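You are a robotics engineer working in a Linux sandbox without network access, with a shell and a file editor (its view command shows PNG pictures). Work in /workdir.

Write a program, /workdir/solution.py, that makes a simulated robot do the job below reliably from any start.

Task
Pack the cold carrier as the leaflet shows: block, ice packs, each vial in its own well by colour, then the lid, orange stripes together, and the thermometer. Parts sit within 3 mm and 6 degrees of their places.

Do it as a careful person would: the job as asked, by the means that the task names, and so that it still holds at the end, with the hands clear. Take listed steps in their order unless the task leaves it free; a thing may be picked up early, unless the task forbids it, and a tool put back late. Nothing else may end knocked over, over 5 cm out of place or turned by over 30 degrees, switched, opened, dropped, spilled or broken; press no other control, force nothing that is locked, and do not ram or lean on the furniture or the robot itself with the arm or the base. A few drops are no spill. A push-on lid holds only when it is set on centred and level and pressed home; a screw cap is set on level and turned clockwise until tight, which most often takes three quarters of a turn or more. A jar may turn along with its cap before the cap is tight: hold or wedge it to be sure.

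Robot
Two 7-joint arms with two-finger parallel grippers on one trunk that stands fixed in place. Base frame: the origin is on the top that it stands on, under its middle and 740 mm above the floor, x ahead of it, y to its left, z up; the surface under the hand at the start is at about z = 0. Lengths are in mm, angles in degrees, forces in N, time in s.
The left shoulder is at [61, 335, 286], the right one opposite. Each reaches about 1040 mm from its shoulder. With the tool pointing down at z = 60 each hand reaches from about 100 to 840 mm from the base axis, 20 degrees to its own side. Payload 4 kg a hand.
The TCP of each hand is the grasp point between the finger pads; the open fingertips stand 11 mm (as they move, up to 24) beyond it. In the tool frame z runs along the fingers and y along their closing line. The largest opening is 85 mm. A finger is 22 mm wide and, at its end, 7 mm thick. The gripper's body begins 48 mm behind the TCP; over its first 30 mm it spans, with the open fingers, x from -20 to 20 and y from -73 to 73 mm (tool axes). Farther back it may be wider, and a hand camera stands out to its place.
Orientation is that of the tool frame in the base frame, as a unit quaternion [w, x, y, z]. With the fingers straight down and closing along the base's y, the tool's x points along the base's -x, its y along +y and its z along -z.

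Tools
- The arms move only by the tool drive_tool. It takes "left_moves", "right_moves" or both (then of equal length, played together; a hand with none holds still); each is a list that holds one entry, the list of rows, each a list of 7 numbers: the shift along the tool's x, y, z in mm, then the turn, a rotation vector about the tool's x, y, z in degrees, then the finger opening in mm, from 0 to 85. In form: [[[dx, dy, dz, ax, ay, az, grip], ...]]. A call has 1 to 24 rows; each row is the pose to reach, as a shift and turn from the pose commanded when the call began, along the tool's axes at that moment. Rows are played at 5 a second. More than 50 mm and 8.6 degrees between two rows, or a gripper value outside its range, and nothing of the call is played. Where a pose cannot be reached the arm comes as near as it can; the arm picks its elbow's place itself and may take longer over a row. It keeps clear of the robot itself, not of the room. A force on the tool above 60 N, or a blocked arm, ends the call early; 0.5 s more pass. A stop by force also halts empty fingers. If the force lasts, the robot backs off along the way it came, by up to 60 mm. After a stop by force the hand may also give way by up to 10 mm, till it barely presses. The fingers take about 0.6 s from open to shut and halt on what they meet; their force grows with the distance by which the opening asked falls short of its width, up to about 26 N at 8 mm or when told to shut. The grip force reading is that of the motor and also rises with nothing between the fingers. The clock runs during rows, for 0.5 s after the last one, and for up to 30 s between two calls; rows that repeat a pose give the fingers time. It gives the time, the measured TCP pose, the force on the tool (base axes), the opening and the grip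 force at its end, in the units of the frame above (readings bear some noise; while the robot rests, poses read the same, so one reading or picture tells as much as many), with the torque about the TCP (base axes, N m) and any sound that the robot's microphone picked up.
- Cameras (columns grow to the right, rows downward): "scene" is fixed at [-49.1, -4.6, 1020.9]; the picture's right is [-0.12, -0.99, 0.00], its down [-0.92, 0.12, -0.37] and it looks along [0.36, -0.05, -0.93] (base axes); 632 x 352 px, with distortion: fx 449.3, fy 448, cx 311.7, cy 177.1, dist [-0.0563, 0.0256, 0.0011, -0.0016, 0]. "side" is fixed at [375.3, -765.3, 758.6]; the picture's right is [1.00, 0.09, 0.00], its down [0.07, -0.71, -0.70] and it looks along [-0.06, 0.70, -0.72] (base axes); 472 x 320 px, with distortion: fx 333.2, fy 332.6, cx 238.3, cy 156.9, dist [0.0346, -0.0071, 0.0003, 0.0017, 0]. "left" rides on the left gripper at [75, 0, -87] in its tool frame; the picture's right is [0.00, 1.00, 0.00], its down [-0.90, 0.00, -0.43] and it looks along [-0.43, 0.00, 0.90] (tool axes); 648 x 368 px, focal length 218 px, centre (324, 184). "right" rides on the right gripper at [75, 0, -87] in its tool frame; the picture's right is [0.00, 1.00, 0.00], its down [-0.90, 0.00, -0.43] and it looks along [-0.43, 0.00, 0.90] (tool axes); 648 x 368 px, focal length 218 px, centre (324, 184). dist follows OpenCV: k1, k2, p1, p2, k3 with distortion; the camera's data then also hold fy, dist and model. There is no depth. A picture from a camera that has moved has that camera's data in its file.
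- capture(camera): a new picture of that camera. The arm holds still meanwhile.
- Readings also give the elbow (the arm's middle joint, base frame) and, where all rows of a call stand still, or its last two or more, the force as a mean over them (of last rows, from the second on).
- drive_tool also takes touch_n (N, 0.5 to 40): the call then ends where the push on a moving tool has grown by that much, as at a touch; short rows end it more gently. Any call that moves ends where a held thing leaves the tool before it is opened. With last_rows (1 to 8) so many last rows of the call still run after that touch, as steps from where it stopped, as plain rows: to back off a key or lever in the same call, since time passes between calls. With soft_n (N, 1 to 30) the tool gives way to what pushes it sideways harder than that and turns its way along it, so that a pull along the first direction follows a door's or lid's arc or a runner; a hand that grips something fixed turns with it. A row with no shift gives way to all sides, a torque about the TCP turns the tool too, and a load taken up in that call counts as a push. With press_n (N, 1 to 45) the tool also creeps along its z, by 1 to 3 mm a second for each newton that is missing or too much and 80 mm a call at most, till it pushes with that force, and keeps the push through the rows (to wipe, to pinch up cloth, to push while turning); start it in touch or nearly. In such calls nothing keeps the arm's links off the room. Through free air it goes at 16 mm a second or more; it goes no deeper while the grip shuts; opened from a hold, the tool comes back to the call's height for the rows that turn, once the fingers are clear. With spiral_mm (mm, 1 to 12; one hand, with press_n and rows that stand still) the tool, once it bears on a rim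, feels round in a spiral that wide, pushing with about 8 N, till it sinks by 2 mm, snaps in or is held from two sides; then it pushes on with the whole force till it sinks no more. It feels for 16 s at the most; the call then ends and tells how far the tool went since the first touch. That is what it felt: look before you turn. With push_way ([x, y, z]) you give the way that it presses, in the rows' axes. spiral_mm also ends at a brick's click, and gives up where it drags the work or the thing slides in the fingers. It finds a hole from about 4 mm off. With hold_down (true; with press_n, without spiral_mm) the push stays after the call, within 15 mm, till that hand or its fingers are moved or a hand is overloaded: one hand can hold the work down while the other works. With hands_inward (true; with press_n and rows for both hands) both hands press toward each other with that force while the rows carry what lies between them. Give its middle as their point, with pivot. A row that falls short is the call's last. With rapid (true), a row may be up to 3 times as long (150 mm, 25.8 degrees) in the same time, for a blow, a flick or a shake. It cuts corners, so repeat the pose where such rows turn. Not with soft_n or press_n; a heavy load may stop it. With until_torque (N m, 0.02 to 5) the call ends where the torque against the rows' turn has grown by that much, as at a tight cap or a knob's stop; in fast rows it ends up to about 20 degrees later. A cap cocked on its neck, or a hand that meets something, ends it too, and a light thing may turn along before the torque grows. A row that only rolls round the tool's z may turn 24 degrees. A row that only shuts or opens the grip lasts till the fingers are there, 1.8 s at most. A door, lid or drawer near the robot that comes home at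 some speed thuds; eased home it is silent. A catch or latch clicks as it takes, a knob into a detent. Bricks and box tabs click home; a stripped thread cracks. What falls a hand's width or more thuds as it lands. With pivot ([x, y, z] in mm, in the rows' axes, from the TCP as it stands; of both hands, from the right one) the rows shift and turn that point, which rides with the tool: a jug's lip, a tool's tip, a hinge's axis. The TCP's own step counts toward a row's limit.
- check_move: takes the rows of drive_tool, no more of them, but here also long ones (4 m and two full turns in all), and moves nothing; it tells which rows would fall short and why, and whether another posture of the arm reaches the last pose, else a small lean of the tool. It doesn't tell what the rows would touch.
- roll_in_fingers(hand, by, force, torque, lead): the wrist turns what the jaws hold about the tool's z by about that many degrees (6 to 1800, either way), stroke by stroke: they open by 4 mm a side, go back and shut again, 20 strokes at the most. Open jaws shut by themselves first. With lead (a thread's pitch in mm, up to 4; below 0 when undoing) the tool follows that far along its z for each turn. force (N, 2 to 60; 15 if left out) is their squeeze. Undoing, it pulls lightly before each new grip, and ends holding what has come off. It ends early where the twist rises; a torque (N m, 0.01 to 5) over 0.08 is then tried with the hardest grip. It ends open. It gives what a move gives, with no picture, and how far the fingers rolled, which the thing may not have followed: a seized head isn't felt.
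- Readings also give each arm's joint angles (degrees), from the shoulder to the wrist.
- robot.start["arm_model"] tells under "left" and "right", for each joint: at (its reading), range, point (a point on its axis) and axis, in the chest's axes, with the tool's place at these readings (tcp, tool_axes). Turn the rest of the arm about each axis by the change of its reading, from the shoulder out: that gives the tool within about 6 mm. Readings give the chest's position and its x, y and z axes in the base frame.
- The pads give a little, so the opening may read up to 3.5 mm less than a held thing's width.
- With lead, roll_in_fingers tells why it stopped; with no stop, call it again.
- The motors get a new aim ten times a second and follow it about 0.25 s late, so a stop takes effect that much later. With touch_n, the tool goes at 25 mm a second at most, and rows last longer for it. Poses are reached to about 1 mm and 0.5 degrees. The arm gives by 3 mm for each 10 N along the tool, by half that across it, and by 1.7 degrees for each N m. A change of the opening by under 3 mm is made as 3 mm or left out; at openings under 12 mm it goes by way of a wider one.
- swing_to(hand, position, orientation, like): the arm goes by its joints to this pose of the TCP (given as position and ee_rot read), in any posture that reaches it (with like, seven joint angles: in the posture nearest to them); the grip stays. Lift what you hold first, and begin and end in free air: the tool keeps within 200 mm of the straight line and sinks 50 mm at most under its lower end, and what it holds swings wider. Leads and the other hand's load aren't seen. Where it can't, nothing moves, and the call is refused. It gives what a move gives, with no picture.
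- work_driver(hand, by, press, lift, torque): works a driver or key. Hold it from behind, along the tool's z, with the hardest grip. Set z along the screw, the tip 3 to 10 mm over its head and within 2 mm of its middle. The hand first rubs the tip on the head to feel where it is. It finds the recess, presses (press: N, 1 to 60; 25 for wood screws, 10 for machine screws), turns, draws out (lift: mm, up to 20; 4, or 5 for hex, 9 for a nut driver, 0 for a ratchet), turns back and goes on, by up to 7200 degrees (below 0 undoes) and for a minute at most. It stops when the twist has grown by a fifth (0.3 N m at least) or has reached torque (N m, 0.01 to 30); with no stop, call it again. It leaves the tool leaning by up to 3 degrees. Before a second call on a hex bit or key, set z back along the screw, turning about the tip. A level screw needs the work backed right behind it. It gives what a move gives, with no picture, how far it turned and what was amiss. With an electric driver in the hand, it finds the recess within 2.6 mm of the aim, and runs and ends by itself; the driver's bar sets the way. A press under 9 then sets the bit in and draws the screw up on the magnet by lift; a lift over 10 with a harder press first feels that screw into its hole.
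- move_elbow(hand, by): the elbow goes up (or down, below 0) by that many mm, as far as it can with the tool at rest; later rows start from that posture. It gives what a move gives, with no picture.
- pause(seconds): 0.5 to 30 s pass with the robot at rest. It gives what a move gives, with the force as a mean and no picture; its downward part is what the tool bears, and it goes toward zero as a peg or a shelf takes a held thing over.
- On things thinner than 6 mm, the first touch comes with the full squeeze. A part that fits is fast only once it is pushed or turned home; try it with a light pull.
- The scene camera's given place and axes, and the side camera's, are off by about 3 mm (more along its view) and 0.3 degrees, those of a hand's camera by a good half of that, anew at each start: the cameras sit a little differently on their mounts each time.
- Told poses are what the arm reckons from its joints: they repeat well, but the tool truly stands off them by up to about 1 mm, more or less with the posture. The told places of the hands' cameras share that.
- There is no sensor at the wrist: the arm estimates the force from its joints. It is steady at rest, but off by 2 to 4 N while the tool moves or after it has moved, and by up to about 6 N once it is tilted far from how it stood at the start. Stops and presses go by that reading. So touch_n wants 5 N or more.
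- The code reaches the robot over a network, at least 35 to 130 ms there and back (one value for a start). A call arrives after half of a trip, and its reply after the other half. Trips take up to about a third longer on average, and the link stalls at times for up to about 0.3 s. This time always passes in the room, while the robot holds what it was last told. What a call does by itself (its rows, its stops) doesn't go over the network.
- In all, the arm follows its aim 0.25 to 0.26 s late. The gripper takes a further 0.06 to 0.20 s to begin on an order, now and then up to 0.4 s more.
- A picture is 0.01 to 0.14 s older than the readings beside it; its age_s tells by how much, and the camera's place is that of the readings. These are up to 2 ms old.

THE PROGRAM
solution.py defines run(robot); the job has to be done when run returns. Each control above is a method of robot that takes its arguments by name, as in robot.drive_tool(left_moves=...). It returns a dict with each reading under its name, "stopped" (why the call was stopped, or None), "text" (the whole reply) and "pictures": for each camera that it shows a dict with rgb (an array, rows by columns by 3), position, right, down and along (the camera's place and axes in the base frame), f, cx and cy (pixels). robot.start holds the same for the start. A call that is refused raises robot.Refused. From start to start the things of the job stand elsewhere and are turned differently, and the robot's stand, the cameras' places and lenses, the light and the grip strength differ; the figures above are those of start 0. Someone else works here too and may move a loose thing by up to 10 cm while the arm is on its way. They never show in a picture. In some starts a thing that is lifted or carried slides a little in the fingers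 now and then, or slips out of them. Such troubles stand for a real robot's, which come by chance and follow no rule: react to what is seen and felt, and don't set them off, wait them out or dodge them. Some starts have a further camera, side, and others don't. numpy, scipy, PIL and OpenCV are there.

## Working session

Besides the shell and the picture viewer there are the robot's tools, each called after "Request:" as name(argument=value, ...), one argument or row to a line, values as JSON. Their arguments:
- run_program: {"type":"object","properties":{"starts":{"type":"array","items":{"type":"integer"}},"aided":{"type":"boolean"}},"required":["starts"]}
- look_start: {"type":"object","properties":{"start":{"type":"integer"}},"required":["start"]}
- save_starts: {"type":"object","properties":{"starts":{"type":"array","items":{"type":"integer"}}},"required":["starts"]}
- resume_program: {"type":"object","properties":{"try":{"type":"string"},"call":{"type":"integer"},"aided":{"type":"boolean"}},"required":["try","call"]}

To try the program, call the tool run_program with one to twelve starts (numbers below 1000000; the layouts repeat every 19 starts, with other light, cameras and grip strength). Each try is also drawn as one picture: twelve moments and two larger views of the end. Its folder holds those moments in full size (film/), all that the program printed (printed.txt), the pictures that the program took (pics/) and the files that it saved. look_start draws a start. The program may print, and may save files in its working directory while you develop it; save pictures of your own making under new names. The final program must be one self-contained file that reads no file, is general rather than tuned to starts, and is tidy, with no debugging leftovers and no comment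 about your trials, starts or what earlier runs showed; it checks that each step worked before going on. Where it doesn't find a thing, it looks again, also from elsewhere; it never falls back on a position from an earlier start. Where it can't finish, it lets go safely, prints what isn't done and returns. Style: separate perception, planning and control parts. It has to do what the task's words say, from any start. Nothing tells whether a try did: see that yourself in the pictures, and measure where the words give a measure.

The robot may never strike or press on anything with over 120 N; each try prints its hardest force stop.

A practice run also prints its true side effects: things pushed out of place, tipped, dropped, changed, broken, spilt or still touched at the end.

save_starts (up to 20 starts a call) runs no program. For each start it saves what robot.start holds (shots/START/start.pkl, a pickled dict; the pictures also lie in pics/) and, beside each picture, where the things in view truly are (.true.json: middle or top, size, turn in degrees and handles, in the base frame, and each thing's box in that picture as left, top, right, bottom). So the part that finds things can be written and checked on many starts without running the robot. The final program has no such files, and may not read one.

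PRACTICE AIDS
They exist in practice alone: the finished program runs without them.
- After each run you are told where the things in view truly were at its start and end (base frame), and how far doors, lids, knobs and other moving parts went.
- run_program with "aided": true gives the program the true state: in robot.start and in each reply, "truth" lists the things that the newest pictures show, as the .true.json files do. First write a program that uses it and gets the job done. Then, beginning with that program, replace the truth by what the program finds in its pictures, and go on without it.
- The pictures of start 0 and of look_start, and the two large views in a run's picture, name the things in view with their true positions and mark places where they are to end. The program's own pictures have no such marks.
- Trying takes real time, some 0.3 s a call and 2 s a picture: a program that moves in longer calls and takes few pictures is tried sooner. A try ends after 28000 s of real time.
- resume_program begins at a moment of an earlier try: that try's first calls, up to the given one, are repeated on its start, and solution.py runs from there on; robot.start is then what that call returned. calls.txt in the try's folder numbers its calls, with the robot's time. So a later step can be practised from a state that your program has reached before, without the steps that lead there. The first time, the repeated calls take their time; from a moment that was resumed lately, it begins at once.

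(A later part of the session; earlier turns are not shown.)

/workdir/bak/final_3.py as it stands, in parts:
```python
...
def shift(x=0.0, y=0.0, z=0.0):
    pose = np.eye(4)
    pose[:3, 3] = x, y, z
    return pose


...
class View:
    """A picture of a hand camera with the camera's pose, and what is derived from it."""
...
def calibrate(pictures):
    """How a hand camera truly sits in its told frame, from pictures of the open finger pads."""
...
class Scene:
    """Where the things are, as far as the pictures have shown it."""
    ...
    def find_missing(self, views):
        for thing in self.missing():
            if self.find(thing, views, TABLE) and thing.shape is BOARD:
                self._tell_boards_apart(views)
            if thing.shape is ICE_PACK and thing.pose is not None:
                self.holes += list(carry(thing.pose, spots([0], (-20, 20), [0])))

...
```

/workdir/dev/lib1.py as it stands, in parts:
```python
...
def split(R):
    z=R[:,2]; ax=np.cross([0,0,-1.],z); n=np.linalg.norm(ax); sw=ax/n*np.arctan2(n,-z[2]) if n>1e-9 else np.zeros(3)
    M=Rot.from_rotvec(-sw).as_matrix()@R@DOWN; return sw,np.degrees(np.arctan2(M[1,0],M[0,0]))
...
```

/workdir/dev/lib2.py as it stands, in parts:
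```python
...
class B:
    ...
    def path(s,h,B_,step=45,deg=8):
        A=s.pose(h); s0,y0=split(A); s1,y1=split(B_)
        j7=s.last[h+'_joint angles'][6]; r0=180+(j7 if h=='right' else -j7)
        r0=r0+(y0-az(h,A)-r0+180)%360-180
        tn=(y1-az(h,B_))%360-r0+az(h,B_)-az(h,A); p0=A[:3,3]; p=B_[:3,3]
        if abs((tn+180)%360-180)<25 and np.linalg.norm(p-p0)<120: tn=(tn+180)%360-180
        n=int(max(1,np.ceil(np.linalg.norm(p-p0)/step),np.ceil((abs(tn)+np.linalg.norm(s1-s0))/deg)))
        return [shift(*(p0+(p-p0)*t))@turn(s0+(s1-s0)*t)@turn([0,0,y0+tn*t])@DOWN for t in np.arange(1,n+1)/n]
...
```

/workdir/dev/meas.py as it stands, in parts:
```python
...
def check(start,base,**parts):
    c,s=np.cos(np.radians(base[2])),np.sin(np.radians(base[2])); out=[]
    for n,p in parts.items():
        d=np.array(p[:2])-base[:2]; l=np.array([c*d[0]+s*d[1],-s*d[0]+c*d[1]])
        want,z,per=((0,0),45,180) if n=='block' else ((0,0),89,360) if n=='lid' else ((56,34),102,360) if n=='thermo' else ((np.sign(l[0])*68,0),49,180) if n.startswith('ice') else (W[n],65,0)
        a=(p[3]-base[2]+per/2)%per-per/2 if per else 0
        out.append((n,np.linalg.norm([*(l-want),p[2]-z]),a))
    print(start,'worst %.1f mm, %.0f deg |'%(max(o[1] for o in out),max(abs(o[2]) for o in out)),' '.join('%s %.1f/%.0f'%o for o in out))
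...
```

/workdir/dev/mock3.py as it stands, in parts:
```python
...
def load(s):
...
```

View /workdir/view/prelid.png

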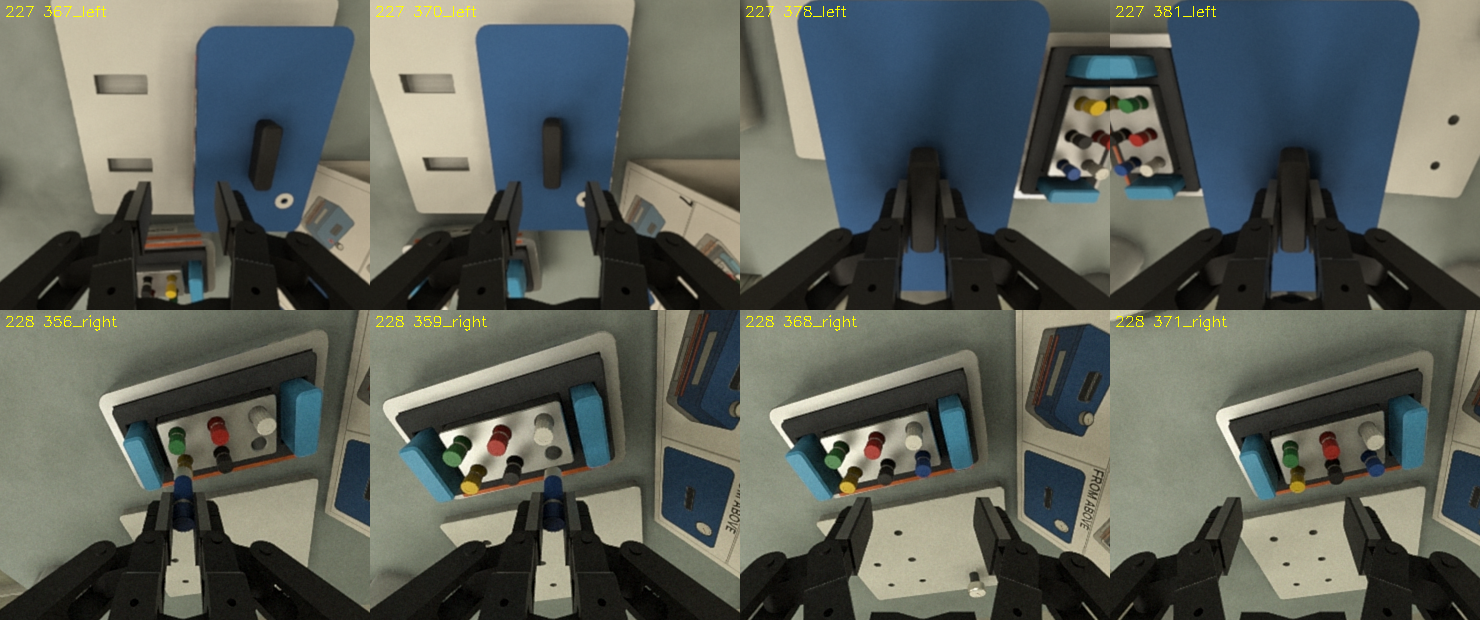

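Request:
run_program(
  starts=[40117,183422,271905,355068,498231,527740,603319,718856,842093,907561,964208,75934],
)

```text
start 40117: the simulator could not run this start; take another

start 183422: the simulator could not run this start; take another

start 271905: the program ran to its end; ended at 622 s after 412 calls; force stops 0; side effects: none; picture: runs/055_start271905/film.png
truly, at the start (base frame, mm): cold carrier base middle [359.0, -86.0, 26.0], turned -2.0 degrees; cold block middle [462.0, -268.0, 37.0], turned -90.0 degrees; cold carrier lid middle [447.0, 208.0, 63.0], turned -90.0 degrees; frozen vial middle [362.0, -233.0, 29.0], turned -90.0 degrees; frozen vial middle [362.0, -308.0, 29.0], turned -90.0 degrees; frozen vial middle [362.0, -383.0, 29.0], turned -90.0 degrees; frozen vial middle [297.0, -233.0, 29.0], turned -90.0 degrees; frozen vial middle [297.0, -308.0, 29.0], turned -90.0 degrees; frozen vial middle [362.0, -467.0, 25.0], turned 2.0 degrees; ice pack middle [307.0, 258.0, 37.0], turned -90.0 degrees; ice pack middle [307.0, 158.0, 37.0], turned -90.0 degrees; dial thermometer middle [462.0, -383.0, 28.0], turned -90.0 degrees; vial board middle [387.0, -308.0, 19.0], turned -90.0 degrees; cold carrier leaflet middle [643.0, -63.0, 133.0], turned -89.0 degrees; ice pack board middle [387.0, 208.0, 8.0], turned -90.0 degrees
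truly, at the end (base frame, mm): cold carrier base middle [359.0, -86.0, 26.0], turned -2.0 degrees; cold block middle [360.0, -87.0, 45.0], turned -2.0 degrees; cold carrier lid middle [360.0, -86.0, 89.0], turned -2.0 degrees; frozen vial middle [360.0, -102.0, 65.0], turned -32.0 degrees; frozen vial middle [393.0, -102.0, 65.0], turned -30.0 degrees; frozen vial middle [326.0, -72.0, 65.0], turned -53.0 degrees; frozen vial middle [360.0, -73.0, 65.0], turned -91.0 degrees; frozen vial middle [395.0, -74.0, 65.0], turned -79.0 degrees; frozen vial middle [325.0, -100.0, 65.0], turned 87.0 degrees; ice pack middle [428.0, -88.0, 49.0], turned 178.0 degrees; ice pack middle [291.0, -83.0, 49.0], turned 178.0 degrees; dial thermometer middle [418.0, -54.0, 102.0], turned -2.0 degrees; teal t-shirt middle [404.0, 480.0, 49.0], its own corners (two of the hem, then the upper outer ends) [[413.0, 387.0, 10.0], [385.0, 490.0, 7.0], [534.0, 399.0, 17.0], [344.0, 412.0, 6.0]], the middle of its top edge [436.0, 589.0, 10.0], 12% lying open; laundry basket middle [427.0, 488.0, 43.0], turned 0.0 degrees; vial board middle [387.0, -308.0, 19.0], turned -90.0 degrees
The carrier is packed.

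start 355068: the simulator could not run this start; take another

start 498231: the program ran to its end; ended at 616 s after 399 calls; force stops 0; side effects: none; picture: runs/055_start498231/film.png
truly, at the start (base frame, mm): cold carrier base middle [335.0, -64.0, 26.0], turned 174.0 degrees; cold block middle [462.0, -268.0, 37.0], turned -90.0 degrees; cold carrier lid middle [441.0, 210.0, 63.0], turned -88.0 degrees; frozen vial middle [362.0, -233.0, 29.0], turned -90.0 degrees; frozen vial middle [362.0, -308.0, 29.0], turned -90.0 degrees; frozen vial middle [356.0, -471.0, 25.0], turned 39.0 degrees; frozen vial middle [297.0, -233.0, 29.0], turned -90.0 degrees; frozen vial middle [297.0, -308.0, 29.0], turned -90.0 degrees; frozen vial middle [177.0, -431.0, 25.0], turned 128.0 degrees; ice pack middle [299.0, 255.0, 37.0], turned -88.0 degrees; ice pack middle [303.0, 155.0, 37.0], turned -88.0 degrees; dial thermometer middle [462.0, -383.0, 28.0], turned -90.0 degrees; cold carrier leaflet middle [644.0, -50.0, 133.0], turned -90.0 degrees; vial board middle [387.0, -308.0, 19.0], turned -90.0 degrees; ice pack board middle [381.0, 208.0, 8.0], turned -88.0 degrees
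truly, at the end (base frame, mm): cold carrier base middle [335.0, -64.0, 26.0], turned 174.0 degrees; cold block middle [336.0, -64.0, 45.0], turned -6.0 degrees; cold carrier lid middle [335.0, -64.0, 89.0], turned 173.0 degrees; frozen vial middle [337.0, -51.0, 65.0], turned -62.0 degrees; frozen vial middle [304.0, -46.0, 65.0], turned -52.0 degrees; frozen vial middle [368.0, -82.0, 65.0], turned 84.0 degrees; frozen vial middle [335.0, -77.0, 65.0], turned -81.0 degrees; frozen vial middle [301.0, -74.0, 65.0], turned -79.0 degrees; frozen vial middle [372.0, -53.0, 65.0], turned -141.0 degrees; ice pack middle [402.0, -72.0, 49.0], turned 174.0 degrees; ice pack middle [268.0, -57.0, 49.0], turned -6.0 degrees; dial thermometer middle [276.0, -91.0, 102.0], turned 174.0 degrees; teal t-shirt middle [404.0, 480.0, 49.0], its own corners (two of the hem, then the upper outer ends) [[413.0, 387.0, 10.0], [385.0, 490.0, 7.0], [534.0, 399.0, 17.0], [344.0, 412.0, 6.0]], the middle of its top edge [436.0, 589.0, 10.0], 12% lying open; laundry basket middle [427.0, 488.0, 43.0], turned 0.0 degrees; vial board middle [387.0, -308.0, 19.0], turned -90.0 degrees
The carrier is packed.

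start 527740: the program ran to its end; ended at 792 s after 485 calls; force stops 0; side effects: none; picture: runs/055_start527740/film.png
truly, at the start (base frame, mm): cold carrier base middle [359.0, -86.0, 26.0], turned -2.0 degrees; cold block middle [462.0, -268.0, 37.0], turned -90.0 degrees; cold carrier lid middle [447.0, 208.0, 63.0], turned -90.0 degrees; frozen vial middle [362.0, -233.0, 29.0], turned -90.0 degrees; frozen vial middle [362.0, -308.0, 29.0], turned -90.0 degrees; frozen vial middle [362.0, -383.0, 29.0], turned -90.0 degrees; frozen vial middle [297.0, -233.0, 29.0], turned -90.0 degrees; frozen vial middle [297.0, -308.0, 29.0], turned -90.0 degrees; frozen vial middle [362.0, -467.0, 25.0], turned 2.0 degrees; ice pack middle [307.0, 258.0, 37.0], turned -90.0 degrees; ice pack middle [307.0, 158.0, 37.0], turned -90.0 degrees; dial thermometer middle [462.0, -383.0, 28.0], turned -90.0 degrees; cold carrier leaflet middle [643.0, -63.0, 133.0], turned -89.0 degrees; vial board middle [387.0, -308.0, 19.0], turned -90.0 degrees; ice pack board middle [387.0, 208.0, 8.0], turned -90.0 degrees
truly, at the end (base frame, mm): cold carrier base middle [359.0, -86.0, 26.0], turned -2.0 degrees; cold block middle [360.0, -86.0, 45.0], turned -2.0 degrees; cold carrier lid middle [360.0, -85.0, 89.0], turned -2.0 degrees; frozen vial middle [360.0, -100.0, 65.0], turned -41.0 degrees; frozen vial middle [394.0, -101.0, 65.0], turned -48.0 degrees; frozen vial middle [326.0, -71.0, 65.0], turned -52.0 degrees; frozen vial middle [361.0, -72.0, 65.0], turned -76.0 degrees; frozen vial middle [394.0, -73.0, 65.0], turned -59.0 degrees; frozen vial middle [326.0, -99.0, 65.0], turned 115.0 degrees; ice pack middle [428.0, -89.0, 49.0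], turned 178.0 degrees; ice pack middle [291.0, -83.0, 49.0], turned 178.0 degrees; dial thermometer middle [418.0, -53.0, 102.0], turned -2.0 degrees; teal t-shirt middle [404.0, 480.0, 49.0], its own corners (two of the hem, then the upper outer ends) [[413.0, 387.0, 10.0], [385.0, 490.0, 7.0], [534.0, 399.0, 17.0], [344.0, 412.0, 6.0]], the middle of its top edge [436.0, 589.0, 10.0], 12% lying open; laundry basket middle [427.0, 488.0, 43.0], turned 0.0 degrees; vial board middle [387.0, -308.0, 19.0], turned -90.0 degrees
Trying again: the yellow vial has slipped.
The carrier is packed.

start 603319: the simulator could not run this start; take another

start 718856: the program ran to its end; ended at 758 s after 477 calls; force stops 0; side effects: none; picture: runs/055_start718856/film.png
truly, at the start (base frame, mm): cold carrier base middle [373.0, 193.0, 26.0], turned -7.0 degrees; cold block middle [455.0, -27.0, 37.0], turned 118.0 degrees; cold carrier lid middle [497.0, 452.0, 63.0], turned -178.0 degrees; frozen vial middle [353.0, -31.0, 29.0], turned -89.0 degrees; frozen vial middle [354.0, -106.0, 29.0], turned -89.0 degrees; frozen vial middle [417.0, -255.0, 25.0], turned -22.0 degrees; frozen vial middle [288.0, -32.0, 29.0], turned -89.0 degrees; frozen vial middle [289.0, -107.0, 29.0], turned -89.0 degrees; frozen vial middle [364.0, -259.0, 25.0], turned -147.0 degrees; ice pack middle [300.0, 470.0, 37.0], turned -90.0 degrees; ice pack middle [301.0, 370.0, 37.0], turned -90.0 degrees; dial thermometer middle [595.0, -79.0, 16.0], turned -86.0 degrees; teal t-shirt middle [404.0, 680.0, 49.0], its own corners (two of the hem, then the upper outer ends) [[413.0, 587.0, 10.0], [385.0, 690.0, 7.0], [534.0, 599.0, 17.0], [344.0,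 612.0, 6.0]], the middle of its top edge [436.0, 789.0, 10.0], 12% lying open; laundry basket middle [427.0, 688.0, 43.0], turned 0.0 degrees; vial board middle [379.0, -106.0, 19.0], turned -89.0 degrees; ice pack board middle [380.0, 421.0, 8.0], turned -90.0 degrees
truly, at the end (base frame, mm): cold carrier base middle [373.0, 193.0, 26.0], turned -7.0 degrees; cold block middle [374.0, 193.0, 45.0], turned 173.0 degrees; cold carrier lid middle [374.0, 192.0, 89.0], turned -7.0 degrees; frozen vial middle [372.0, 179.0, 65.0], turned -81.0 degrees; frozen vial middle [406.0, 175.0, 65.0], turned -107.0 degrees; frozen vial middle [342.0, 211.0, 65.0], turned 35.0 degrees; frozen vial middle [376.0, 207.0, 65.0], turned -54.0 degrees; frozen vial middle [409.0, 202.0, 65.0], turned -48.0 degrees; frozen vial middle [339.0, 183.0, 65.0], turned -126.0 degrees; ice pack middle [306.0, 201.0, 49.0], turned 173.0 degrees; ice pack middle [441.0, 185.0, 49.0], turned 173.0 degrees; dial thermometer middle [433.0, 219.0, 102.0], turned -7.0 degrees; teal t-shirt middle [404.0, 680.0, 49.0], its own corners (two of the hem, then the upper outer ends) [[413.0, 587.0, 10.0], [385.0, 690.0, 7.0], [534.0, 599.0, 17.0], [344.0, 612.0, 6.0]], the middle of its top edge [436.0, 789.0, 10.0], 12% lying open; laundry basket middle [427.0, 688.0, 43.0], turned 0.0 degrees; ice pack board middle [380.0, 421.0, 8.0], turned -90.0 degrees
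Trying again: the lid has slipped.
The carrier is packed.

start 842093: the simulator could not run this start; take another

start 907561: the program ran to its end; ended at 608 s after 434 calls; force stops 0; side effects: none; picture: runs/055_start907561/film.png
truly, at the start (base frame, mm): cold carrier base middle [433.0, -50.0, 26.0], turned 70.0 degrees; cold block middle [348.0, -234.0, 37.0], turned 0.0 degrees; cold carrier lid middle [449.0, 216.0, 63.0], turned -89.0 degrees; frozen vial middle [313.0, -334.0, 29.0], turned 0.0 degrees; frozen vial middle [388.0, -334.0, 29.0], turned 0.0 degrees; frozen vial middle [349.0, -466.0, 25.0], turned -158.0 degrees; frozen vial middle [313.0, -399.0, 29.0], turned 0.0 degrees; frozen vial middle [388.0, -399.0, 29.0], turned 0.0 degrees; frozen vial middle [239.0, -370.0, 25.0], turned -164.0 degrees; ice pack middle [308.0, 263.0, 37.0], turned -89.0 degrees; ice pack middle [310.0, 163.0, 37.0], turned -89.0 degrees; dial thermometer middle [463.0, -234.0, 28.0], turned 0.0 degrees; vial board middle [388.0, -309.0, 19.0], turned 0.0 degrees; cold carrier leaflet middle [644.0, -50.0, 133.0], turned -90.0 degrees; ice pack board middle [389.0, 215.0, 8.0], turned -89.0 degrees
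truly, at the end (base frame, mm): cold carrier base middle [433.0, -50.0, 26.0], turned 70.0 degrees; cold block middle [434.0, -50.0, 45.0], turned 69.0 degrees; cold carrier lid middle [433.0, -51.0, 89.0], turned 70.0 degrees; frozen vial middle [447.0, -55.0, 65.0], turned 29.0 degrees; frozen vial middle [459.0, -23.0, 65.0], turned 33.0 degrees; frozen vial middle [409.0, -76.0, 65.0], turned -89.0 degrees; frozen vial middle [421.0, -45.0, 65.0], turned 48.0 degrees; frozen vial middle [432.0, -13.0, 65.0], turned 58.0 degrees; frozen vial middle [435.0, -86.0, 65.0], turned 176.0 degrees; ice pack middle [457.0, 14.0, 49.0], turned -110.0 degrees; ice pack middle [410.0, -114.0, 49.0], turned -110.0 degrees; dial thermometer middle [421.0, 14.0, 102.0], turned 72.0 degrees; teal t-shirt middle [404.0, 480.0, 49.0], its own corners (two of the hem, then the upper outer ends) [[413.0, 387.0, 10.0], [385.0, 490.0, 7.0], [534.0, 399.0, 17.0], [344.0, 412.0, 6.0]], the middle of its top edge [436.0, 589.0, 10.0], 12% lying open; laundry basket middle [427.0, 488.0, 43.0], turned 0.0 degrees; vial board middle [387.0, -309.0, 19.0], turned 0.0 degrees
The carrier is packed.

start 964208: the simulator could not run this start; take another

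start 75934: the program ran to its end; ended at 928 s after 599 calls; force stops 0; side effects: none; picture: runs/055_start75934/film.png
truly, at the start (base frame, mm): cold carrier base middle [373.0, 193.0, 26.0], turned -7.0 degrees; cold block middle [455.0, -27.0, 37.0], turned 118.0 degrees; cold carrier lid middle [497.0, 452.0, 63.0], turned -178.0 degrees; frozen vial middle [353.0, -31.0, 29.0], turned -89.0 degrees; frozen vial middle [354.0, -106.0, 29.0], turned -89.0 degrees; frozen vial middle [417.0, -255.0, 25.0], turned -22.0 degrees; frozen vial middle [288.0, -32.0, 29.0], turned -89.0 degrees; frozen vial middle [289.0, -107.0, 29.0], turned -89.0 degrees; frozen vial middle [364.0, -259.0, 25.0], turned -147.0 degrees; ice pack middle [300.0, 470.0, 37.0], turned -90.0 degrees; ice pack middle [301.0, 370.0, 37.0], turned -90.0 degrees; dial thermometer middle [595.0, -79.0, 16.0], turned -86.0 degrees; vial board middle [379.0, -106.0, 19.0], turned -89.0 degrees; cold carrier leaflet middle [644.0, 150.0, 133.0], turned -90.0 degrees; ice pack board middle [380.0, 421.0, 8.0], turned -90.0 degrees; teal t-shirt middle [404.0, 680.0, 49.0], its own corners (two of the hem, then the upper outer ends) [[413.0, 587.0, 10.0], [385.0, 690.0, 7.0], [534.0, 599.0, 17.0], [344.0, 612.0, 6.0]], the middle of its top edge [436.0, 789.0, 10.0], 12% lying open
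truly, at the end (base frame, mm): cold carrier base middle [373.0, 193.0, 26.0], turned -7.0 degrees; cold block middle [374.0, 194.0, 45.0], turned 173.0 degrees; cold carrier lid middle [374.0, 192.0, 89.0], turned -7.0 degrees; frozen vial middle [373.0, 180.0, 65.0], turned -79.0 degrees; frozen vial middle [406.0, 176.0, 65.0], turned -97.0 degrees; frozen vial middle [342.0, 211.0, 65.0], turned 26.0 degrees; frozen vial middle [376.0, 207.0, 65.0], turned -56.0 degrees; frozen vial middle [410.0, 203.0, 65.0], turned -40.0 degrees; frozen vial middle [339.0, 184.0, 65.0], turned -115.0 degrees; ice pack middle [306.0, 202.0, 49.0], turned 173.0 degrees; ice pack middle [442.0, 185.0, 49.0], turned 173.0 degrees; dial thermometer middle [435.0, 219.0, 102.0], turned -7.0 degrees; teal t-shirt middle [404.0, 680.0, 49.0], its own corners (two of the hem, then the upper outer ends) [[413.0, 587.0, 10.0], [385.0, 690.0, 7.0], [534.0, 599.0, 17.0], [344.0, 612.0, 6.0]], the middle of its top edge [436.0, 789.0, 10.0], 12% lying open; laundry basket middle [427.0, 688.0, 43.0], turned 0.0 degrees; ice pack board middle [380.0, 421.0, 8.0], turned -90.0 degrees
The carrier is packed.
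```

```bash
cd /workdir; ls -d runs/055*; for d in runs/055*; do echo $d $(ls $d | tr '\n' ' ') $(ls $d/pics 2>/dev/null | wc -l); done; cat > dev/t2.py <<'EOF'
from meas import check
check(271905,(359,-86,-2),block=(360,-87,45,-2),lid=(360,-86,89,-2),black=(360,-102,65),blue=(393,-102,65),green=(326,-72,65),red=(360,-73,65),white=(395,-74,65),yellow=(325,-100,65),ice1=(428,-88,49,178),ice2=(291,-83,49,178),thermo=(418,-54,102,-2))
check(498231,(335,-64,174),block=(336,-64,45,-6),lid=(335,-64,89,173),black=(337,-51,65),blue=(304,-46,65),green=(368,-82,65),red=(335,-77,65),white=(301,-74,65),yellow=(372,-53,65),ice1=(402,-72,49,174),ice2=(268,-57,49,-6),thermo=(276,-91,102,174))
check(527740,(359,-86,-2),block=(360,-86,45,-2),lid=(360,-85,89,-2),black=(360,-100,65),blue=(394,-101,65),green=(326,-71,65),red=(361,-72,65),white=(394,-73,65),yellow=(326,-99,65),ice1=(428,-89,49,178),ice2=(291,-83,49,178),thermo=(418,-53,102,-2))
check(718856,(373,193,-7),block=(374,193,45,173),lid=(374,192,89,-7),black=(372,179,65),blue=(406,175,65),green=(342,211,65),red=(376,207,65),white=(409,202,65),yellow=(339,183,65),ice1=(306,201,49,173),ice2=(441,185,49,173),thermo=(433,219,102,-7))
check(907561,(433,-50,70),block=(434,-50,45,69),lid=(433,-51,89,70),black=(447,-55,65),blue=(459,-23,65),green=(409,-76,65),red=(421,-45,65),white=(432,-13,65),yellow=(435,-86,65),ice1=(457,14,49,-110),ice2=(410,-114,49,-110),thermo=(421,14,102,72))
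check(75934,(373,193,-7),block=(374,194,45,173),lid=(374,192,89,-7),black=(373,180,65),blue=(406,176,65),green=(342,211,65),red=(376,207,65),white=(410,203,65),yellow=(339,184,65),ice1=(306,202,49,173),ice2=(442,185,49,173),thermo=(435,219,102,-7))
EOF
cd dev && python3 t2.py; python3 - <<'EOF'
import glob,os,cv2,numpy as np
fs=sorted(glob.glob('/workdir/runs/055_start75934/pics/*.png'),key=lambda f:int(os.path.basename(f).split('_')[0]))
print(len(fs)); fs=fs[12::2]
ims=[]
for f in fs:
    im=cv2.resize(cv2.imread(f)[:300,124:524],(180,135),interpolation=cv2.INTER_AREA); cv2.putText(im,os.path.basename(f)[:-4],(2,12),0,0.4,(0,255,255),1); ims.append(im)
while len(ims)%9: ims.append(ims[0]*0)
cv2.imwrite('/workdir/view/m.png',np.vstack([np.hstack(ims[i:i+9]) for i in range(0,len(ims),9)]))
EOF
```

```text
runs/055_start183422
runs/055_start271905
runs/055_start355068
runs/055_start40117
runs/055_start498231
runs/055_start527740
runs/055_start603319
runs/055_start718856
runs/055_start75934
runs/055_start842093
runs/055_start907561
runs/055_start964208
runs/055_start183422 pics printed.txt solution.py 32
runs/055_start271905 calls.txt film film.png pics printed.txt solution.py 192
runs/055_start355068 pics printed.txt solution.py 32
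runs/055_start40117 pics printed.txt solution.py 32
runs/055_start498231 calls.txt film film.png pics printed.txt solution.py 186
runs/055_start527740 calls.txt film film.png pics printed.txt solution.py 220
runs/055_start603319 pics printed.txt solution.py 32
runs/055_start718856 calls.txt film film.png pics printed.txt solution.py 216
runs/055_start75934 calls.txt film film.png pics printed.txt solution.py 254
runs/055_start842093 pics printed.txt solution.py 32
runs/055_start907561 calls.txt film film.png pics printed.txt solution.py 186
runs/055_start964208 pics printed.txt solution.py 32
271905 worst 2.5 mm, 0 deg | block 1.4/0 lid 1.0/0 black 2.5/0 blue 1.0/0 green 1.3/0 red 1.1/0 white 1.7/0 yellow 1.3/0 ice1 1.1/0 ice2 0.6/0 thermo 1.8/0
498231 worst 1.8 mm, 1 deg | block 1.0/0 lid 0.0/-1 black 1.1/0 blue 1.4/0 green 0.8/0 red 1.7/0 white 1.3/0 yellow 1.8/0 ice1 1.1/0 ice2 0.6/0 thermo 1.0/0
527740 worst 2.1 mm, 0 deg | block 1.0/0 lid 1.4/0 black 1.5/0 blue 1.5/0 green 0.5/0 red 1.5/0 white 0.6/0 yellow 1.5/0 ice1 1.2/0 ice2 0.6/0 thermo 2.1/0
718856 worst 1.5 mm, 0 deg | block 1.0/0 lid 1.4/0 black 0.7/0 blue 1.0/0 green 1.0/0 red 1.3/0 white 0.9/0 yellow 1.5/0 ice1 0.6/0 ice2 0.6/0 thermo 1.0/0
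907561 worst 1.4 mm, 2 deg | block 1.0/-1 lid 1.0/0 black 0.9/0 blue 1.2/0 green 1.4/0 red 1.2/0 white 0.6/0 yellow 0.9/0 ice1 0.7/0 ice2 0.3/0 thermo 0.8/2
75934 worst 2.5 mm, 0 deg | block 1.4/0 lid 1.4/0 black 1.9/0 blue 1.4/0 green 1.0/0 red 1.3/0 white 1.6/0 yellow 1.6/0 ice1 0.9/0 ice2 1.5/0 thermo 2.5/0
127
```

View /workdir/view/m.png

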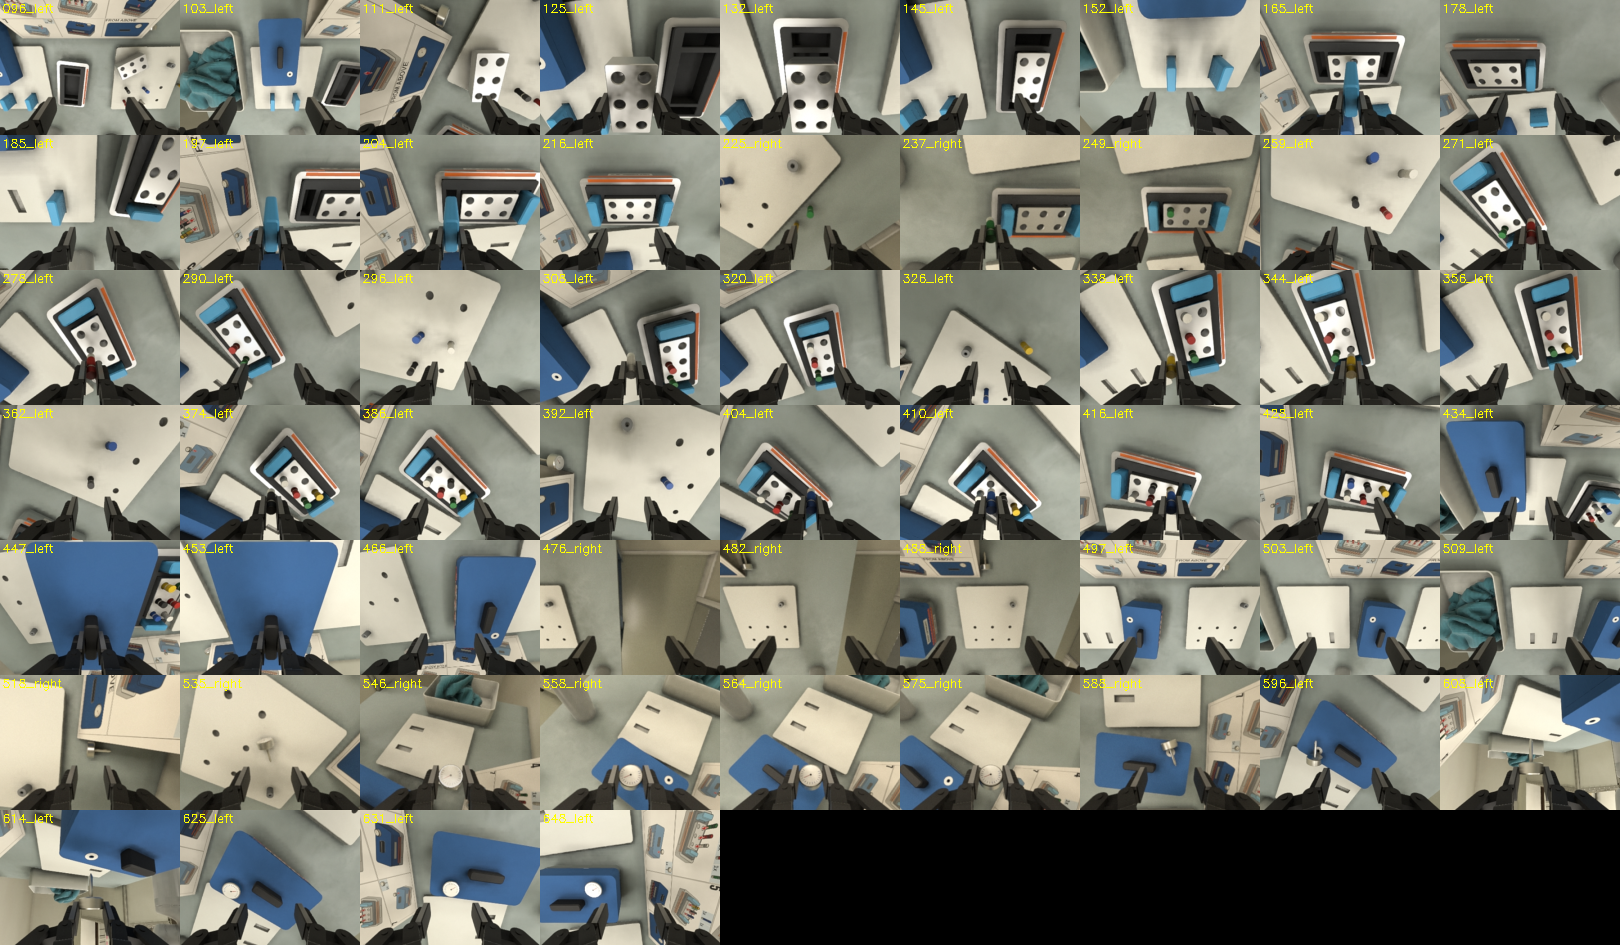

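```bash
cd /workdir && cat runs/055_start40117/printed.txt; ls -la --time-style=full-iso runs/055_start40117/pics | tail -3; for d in runs/055*; do echo $d $(stat -c %y $d/printed.txt | cut -c12-19) $(stat -c %y $(ls -t $d/pics/* | head -1) | cut -c12-19); done; free -m; cat /sys/fs/cgroup/memory.max /sys/fs/cgroup/memory.peak /sys/fs/cgroup/memory.events 2>/dev/null; cat dev/mem.py
```

```text
-rw-r--r-- 1 agent agent 388825 1970-01-01 00:00:00.000000000 +0000 052_left.png
-rw-r--r-- 1 agent agent    194 1970-01-01 00:00:00.000000000 +0000 056_left.json
-rw-r--r-- 1 agent agent 377303 1970-01-01 00:00:00.000000000 +0000 056_left.png
runs/055_start183422 04:01:22 00:00:00
runs/055_start271905 04:33:32 00:00:00
runs/055_start355068 04:00:51 00:00:00
runs/055_start40117 04:01:18 00:00:00
runs/055_start498231 04:33:31 00:00:00
runs/055_start527740 04:38:45 00:00:00
runs/055_start603319 04:00:51 00:00:00
runs/055_start718856 04:37:42 00:00:00
runs/055_start75934 04:41:48 00:00:00
runs/055_start842093 04:00:51 00:00:00
runs/055_start907561 04:33:59 00:00:00
runs/055_start964208 04:01:20 00:00:00
               total        used        free      shared  buff/cache   available
Mem:            3984         387        3411          13         434        3597
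Swap:              0           0           0
from rp import *
import resource,tracemalloc
run,rec=R(sys.argv[1]); rec=rec
r,V,S=get(run,0); print('views',resource.getrusage(0).ru_maxrss>>10)
tracemalloc.start()
for k in range(15):
    r=rec[k]; S=mkscene(r['state']); th=S.things[r['name']]; tracemalloc.reset_peak(); t=time.time(); S.find(th,V,r['area']); print(r['name'],[x>>20 for x in tracemalloc.get_traced_memory()],resource.getrusage(0).ru_maxrss>>10,'%.1fs'%(time.time()-t),end='; ')
```

```bash
cd /workdir/dev && export OMP_NUM_THREADS=1 OPENBLAS_NUM_THREADS=1 && dmesg 2>/dev/null | tail -5; python3 -c "
import resource,sol
print('import',resource.getrusage(0).ru_maxrss>>10)"; python3 mem.py 049_start319; echo; sed -n '/def colours/,/def project/p' ../src/c_perception.py; sed -n '/def project/,/def hidden/p' ../src/c_perception.py | head -12; cat patch.py | head -30
```

```text
import 93
views 339
base [43, 164] 481 2.9s; leaflet [33, 168] 486 1.7s; lid [54, 186] 509 4.5s; first board [33, 173] 509 4.1s; second board [33, 165] 509 3.7s; basket [33, 136] 509 2.2s; block [44, 144] 509 5.5s; first ice pack [33, 123] 509 8.4s; second ice pack [33, 119] 509 9.1s; green vial [33, 81] 509 2.5s; red vial [33, 81] 509 2.8s; yellow vial [33, 74] 509 2.2s; black vial [33, 136] 509 14.8s; blue vial [33, 97] 509 11.6s; thermometer [22, 117] 509 10.1s; 
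    def colours(self, image, points):
        """The values of an image of this view at points of the base frame."""
        uv = self.pixels(carry(inv(self.camera), points))
        return np.concatenate([sample(image, uv[None, first:first + 30000])[0]
                               for first in range(0, len(uv), 30000)])

    def pixels(self, points):
        """Where points of the camera's frame lie in the picture."""
        return points[..., :2] / np.maximum(points[..., 2:], 1) * self.focal + self.centre

    def shows(self, points):
        """Whether points of the base frame lie in the picture, clear of the gripper."""
        uv = self.pixels(carry(inv(self.camera), np.reshape(points, (-1, 3))))
        column, row = np.round(uv).astype(int).T
        rows, columns = self.clear.shape
        return self.clear[row.clip(0, rows - 1), column.clip(0, columns - 1)] > 0

    def is_near(self, points, shape):
        """Whether a shape at each of the points is near enough to be worth looking for."""
        return norm(points - self.eye, axis=1) < 1.35 * self.distance + shape.reach

    def hidden(self, points, things):
        """Whether one of the things stands in front of each point of the base frame."""
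        hidden = np.zeros(points.shape[:-1], bool)
        for thing in things:
            back = inv(thing.pose)
            own, eye = carry(back, points), carry(back, self.eye)
            for solid in thing.shape.solids:
                hidden |= solid.hides(own, eye, 0.5 if solid.top > 20 else -0.5)
        return hidden


class Outline:
    """Points along all the edges that a shape may show."""

    def __init__(self, shape, spacing):
        self.shape = shape
        solids = [] if shape.marks_only else shape.solids
        rings = [(solid, height, face, 1, 0) for solid in solids
                 for height, face in ((solid.top, 1), (solid.bottom, -1))
                 if solid.half[:2].max() > spacing / 2 and height not in shape.seams]
        rings += [(mark, mark.top, 1, 0, darker) for mark, darker in shape.marks]
        rows = [[x, y, height, -ny, nx, 0, nx * sided, ny * sided, face, length, darker,
                 prism.bevel, prism.half.max() > 20]
                for prism, height, face, sided, darker in rings
                for (x, y), (nx, ny), length in zip(*prism.ring(spacing))]
        self.flanks = []
        for solid, side in itertools.product(solids, (-1, 1)):
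            count = int(np.ceil(2 * solid.half[2] / spacing))
            length = 2 * (solid.half[2] - solid.bevel) / count
            self.flanks.append((solid, side, slice(len(rows), len(rows) + count)))
            rows += [[0, 0, solid.bottom + solid.bevel + (k + 0.5) * length, 0, 0, 1, 0, 0, 0,
                      length, 0, 0, solid.half.max() > 20] for k in range(count)]
        rows = np.array(rows, np.float32)
        self.points, self.tangents, self.sides = rows[:, :3], rows[:, 3:6], rows[:, 6:8]
        self.faces, self.lengths, self.darker, self.bevels = rows[:, 8:12].T
        self.large = rows[:, 12] > 0

    @classmethod
    def of(cls, shape, spacing):
        if spacing not in shape.outlines:
            shape.outlines[spacing] = cls(shape, spacing)
        return shape.outlines[spacing]

    def project(self, view, poses):
    def project(self, view, poses):
        """For a stack of poses: the points in the shape's frame and in the camera's, their
        pixels, the edges' directions there, and the length in pixels that each point shows."""
        local = (inv(view.camera) @ poses).astype(np.float32)
        eyes = -np.einsum("nij,ni->nj", local[:, :3, :3], local[:, :3, 3])
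        beside = eyes[:, :2] @ self.sides.T - (self.points[:, :2] * self.sides).sum(axis=1)
        over = (eyes[:, 2:] - self.points[:, 2]) * self.faces
        facing = (beside > 0) | (over > 0)
        points = np.tile(self.points, (len(poses), 1, 1))
        if self.bevels.any():
            slant = np.arctan2(np.abs(over) * (beside * over < 0), np.abs(beside))
            points[..., :2] += (self.bevels * (np.sin(slant) - 1))[..., None] * self.sides
import sol
_find,_rate=sol.Scene.find,sol.Scene.rate
def find(self,*a,**k):
    self.rated=[]; return _find(self,*a,**k)
def rate(self,*a,**k):
    r=_rate(self,*a,**k); self.__dict__.setdefault('rated',[]).append(r); return r
sol.Scene.find,sol.Scene.rate=find,rate
```

```bash
cd /workdir/dev && export OMP_NUM_THREADS=1 OPENBLAS_NUM_THREADS=1 && cat > mem2.py <<'EOF'
import sys,glob,os,json,resource,time,pickle,importlib.util
spec=importlib.util.spec_from_file_location('s',sys.argv[1]); s=importlib.util.module_from_spec(spec); sys.modules['s']=s; spec.loader.exec_module(s)
import numpy as np, cv2
rss=lambda:resource.getrusage(0).ru_maxrss>>10
print('import',rss())
fs=sorted((f[:-4] for f in glob.glob('/workdir/runs/%s/pics/*.png'%sys.argv[2]) if not os.path.basename(f).startswith('000')),key=lambda f:int(os.path.basename(f).split('_')[0]))[:12]
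views=[]
for half in (fs[:6],fs[6:]):
    P=[]
    for f in half:
        p=json.load(open(f+'.json')); p['rgb']=cv2.imread(f+'.png')[:,:,::-1].copy(); P.append(p)
    lens=s.calibrate(P)
    for p in P:
        told=s.shift(*p['position']); told[:3,:3]=s.Rotation.from_matrix(np.column_stack([p['right'],p['down'],p['along']])).as_matrix()
        views.append(s.View(p,told@lens,85))
print('views',rss(),{k:(str(v.dtype),round(v.nbytes/1e6,1)) for k,v in vars(views[0]).items() if getattr(v,'nbytes',0)>1e5})
S=s.Scene(); t=time.process_time(); f=S.find
def g(th,*a,**k):
    r=f(th,*a,**k); print(th.name,rss(),end='; '); return r
S.find=g; S.find_missing(views); print('\ncpu %.0f peak %d'%(time.process_time()-t,rss()))
pickle.dump({n:t.pose for n,t in S.things.items()},open(sys.argv[3],'wb'))
EOF
python3 mem2.py ../bak/final_3.py 055_start75934 /tmp/a.pkl; grep -n -E "\.rgb|\.chroma|\.spreads|\.maps|\.edges|\.channels|\.light|spread_edges" ../src/*.py
```

```text
import 93
views 261 {'rgb': ('float32', 2.9), 'channels': ('float32', 2.9), 'clear': ('uint8', 0.2), 'glare': ('bool', 0.2), 'edges': ('float32', 1.9), 'chroma': ('complex64', 1.9), 'light': ('float32', 1.0)}
base 403; leaflet 407; lid 421; first board 421; second board 421; basket 421; block 421; first ice pack 422; second ice pack 422; green vial 423; red vial 423; yellow vial 423; black vial 423; blue vial 423; thermometer 444; white vial 444; 
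cpu 75 peak 444
../src/c_perception.py:41:        self.rgb = picture["rgb"].astype(np.float32)
../src/c_perception.py:42:        red, green, blue = np.moveaxis(self.rgb, -1, 0)
../src/c_perception.py:43:        self.channels = np.dstack([0.3 * red + 0.59 * green + 0.11 * blue,
../src/c_perception.py:45:        self.channels[..., 1:] = cv2.GaussianBlur(self.channels[..., 1:], (0, 0), 0.6)
../src/c_perception.py:47:        self.glare = self.rgb.max(axis=2) > 250  # where colours are bleached
../src/c_perception.py:48:        self.edges, self.noise = self._find_edges()
../src/c_perception.py:49:        self.chroma, self.light = self._find_tones()
../src/c_perception.py:50:        self.maps, self.spreads = {}, {}
../src/c_perception.py:53:        clear = np.ones(self.rgb.shape[:2], np.uint8)
../src/c_perception.py:62:        smooth = cv2.GaussianBlur(self.channels, (0, 0), 0.8)
../src/c_perception.py:75:    def spread_edges(self, blur):
../src/c_perception.py:77:        if blur not in self.spreads:
../src/c_perception.py:78:            spread = cv2.GaussianBlur(self.edges, (0, 0), blur) * (2.5 * blur)
../src/c_perception.py:79:            self.spreads[blur] = spread / np.maximum(norm(spread, axis=2, keepdims=True), 1)
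../src/c_perception.py:80:        return self.spreads[blur]
../src/c_perception.py:84:        logs = np.log(cv2.GaussianBlur(self.rgb, (0, 0), 0.6) + 5)
../src/c_perception.py:94:        if colour not in self.maps:
../src/c_perception.py:95:            vivid = np.clip((np.abs(self.chroma) - 0.14) / 0.16, 0, 1)
../src/c_perception.py:98:                off = wrap(np.angle(self.chroma, deg=True) - hue) / (width + 20 * self.glare)
../src/c_perception.py:102:                like = (1 - vivid) * np.clip((self.light - start) / (full - start), 0, 1)
../src/c_perception.py:103:            self.maps[colour] = like.astype(np.float32)
../src/c_perception.py:104:        return self.maps[colour]
../src/c_perception.py:121:        view.edges, view.spreads = self.edges * view.clear[..., None], {}
../src/c_perception.py:140:        view.edges, view.spreads = self.edges * cv2.erode(kept, np.ones((5, 5)))[..., None], {}
../src/c_perception.py:255:        clear_edges = (norm(view.edges, axis=2) > 0.55).astype(np.float32)
../src/c_perception.py:292:    found = sample(view.spread_edges(blur), uv)
../src/c_perception.py:335:    edges = [view.colours(view.spread_edges(0.9), points)[
../src/c_perception.py:354:    profile = (sample(view.channels, line + aside) + sample(view.channels, line - aside)) / 2
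../src/c_perception.py:494:        steps = sample(view.light, trials + normals) - sample(view.light, trials - normals)
../src/d_scene.py:68:        seen = np.log(view.colours(view.rgb, points) + 5).reshape(3, 3, 3)
../src/d_scene.py:87:        dark = -view.colours(view.channels, carry(pose, face))[:, 0]
../src/d_scene.py:91:            seen = view.colours(view.channels, carry(pose, hubs[-1] + radius * rays))
../src/d_scene.py:336:            view.maps.clear()
```

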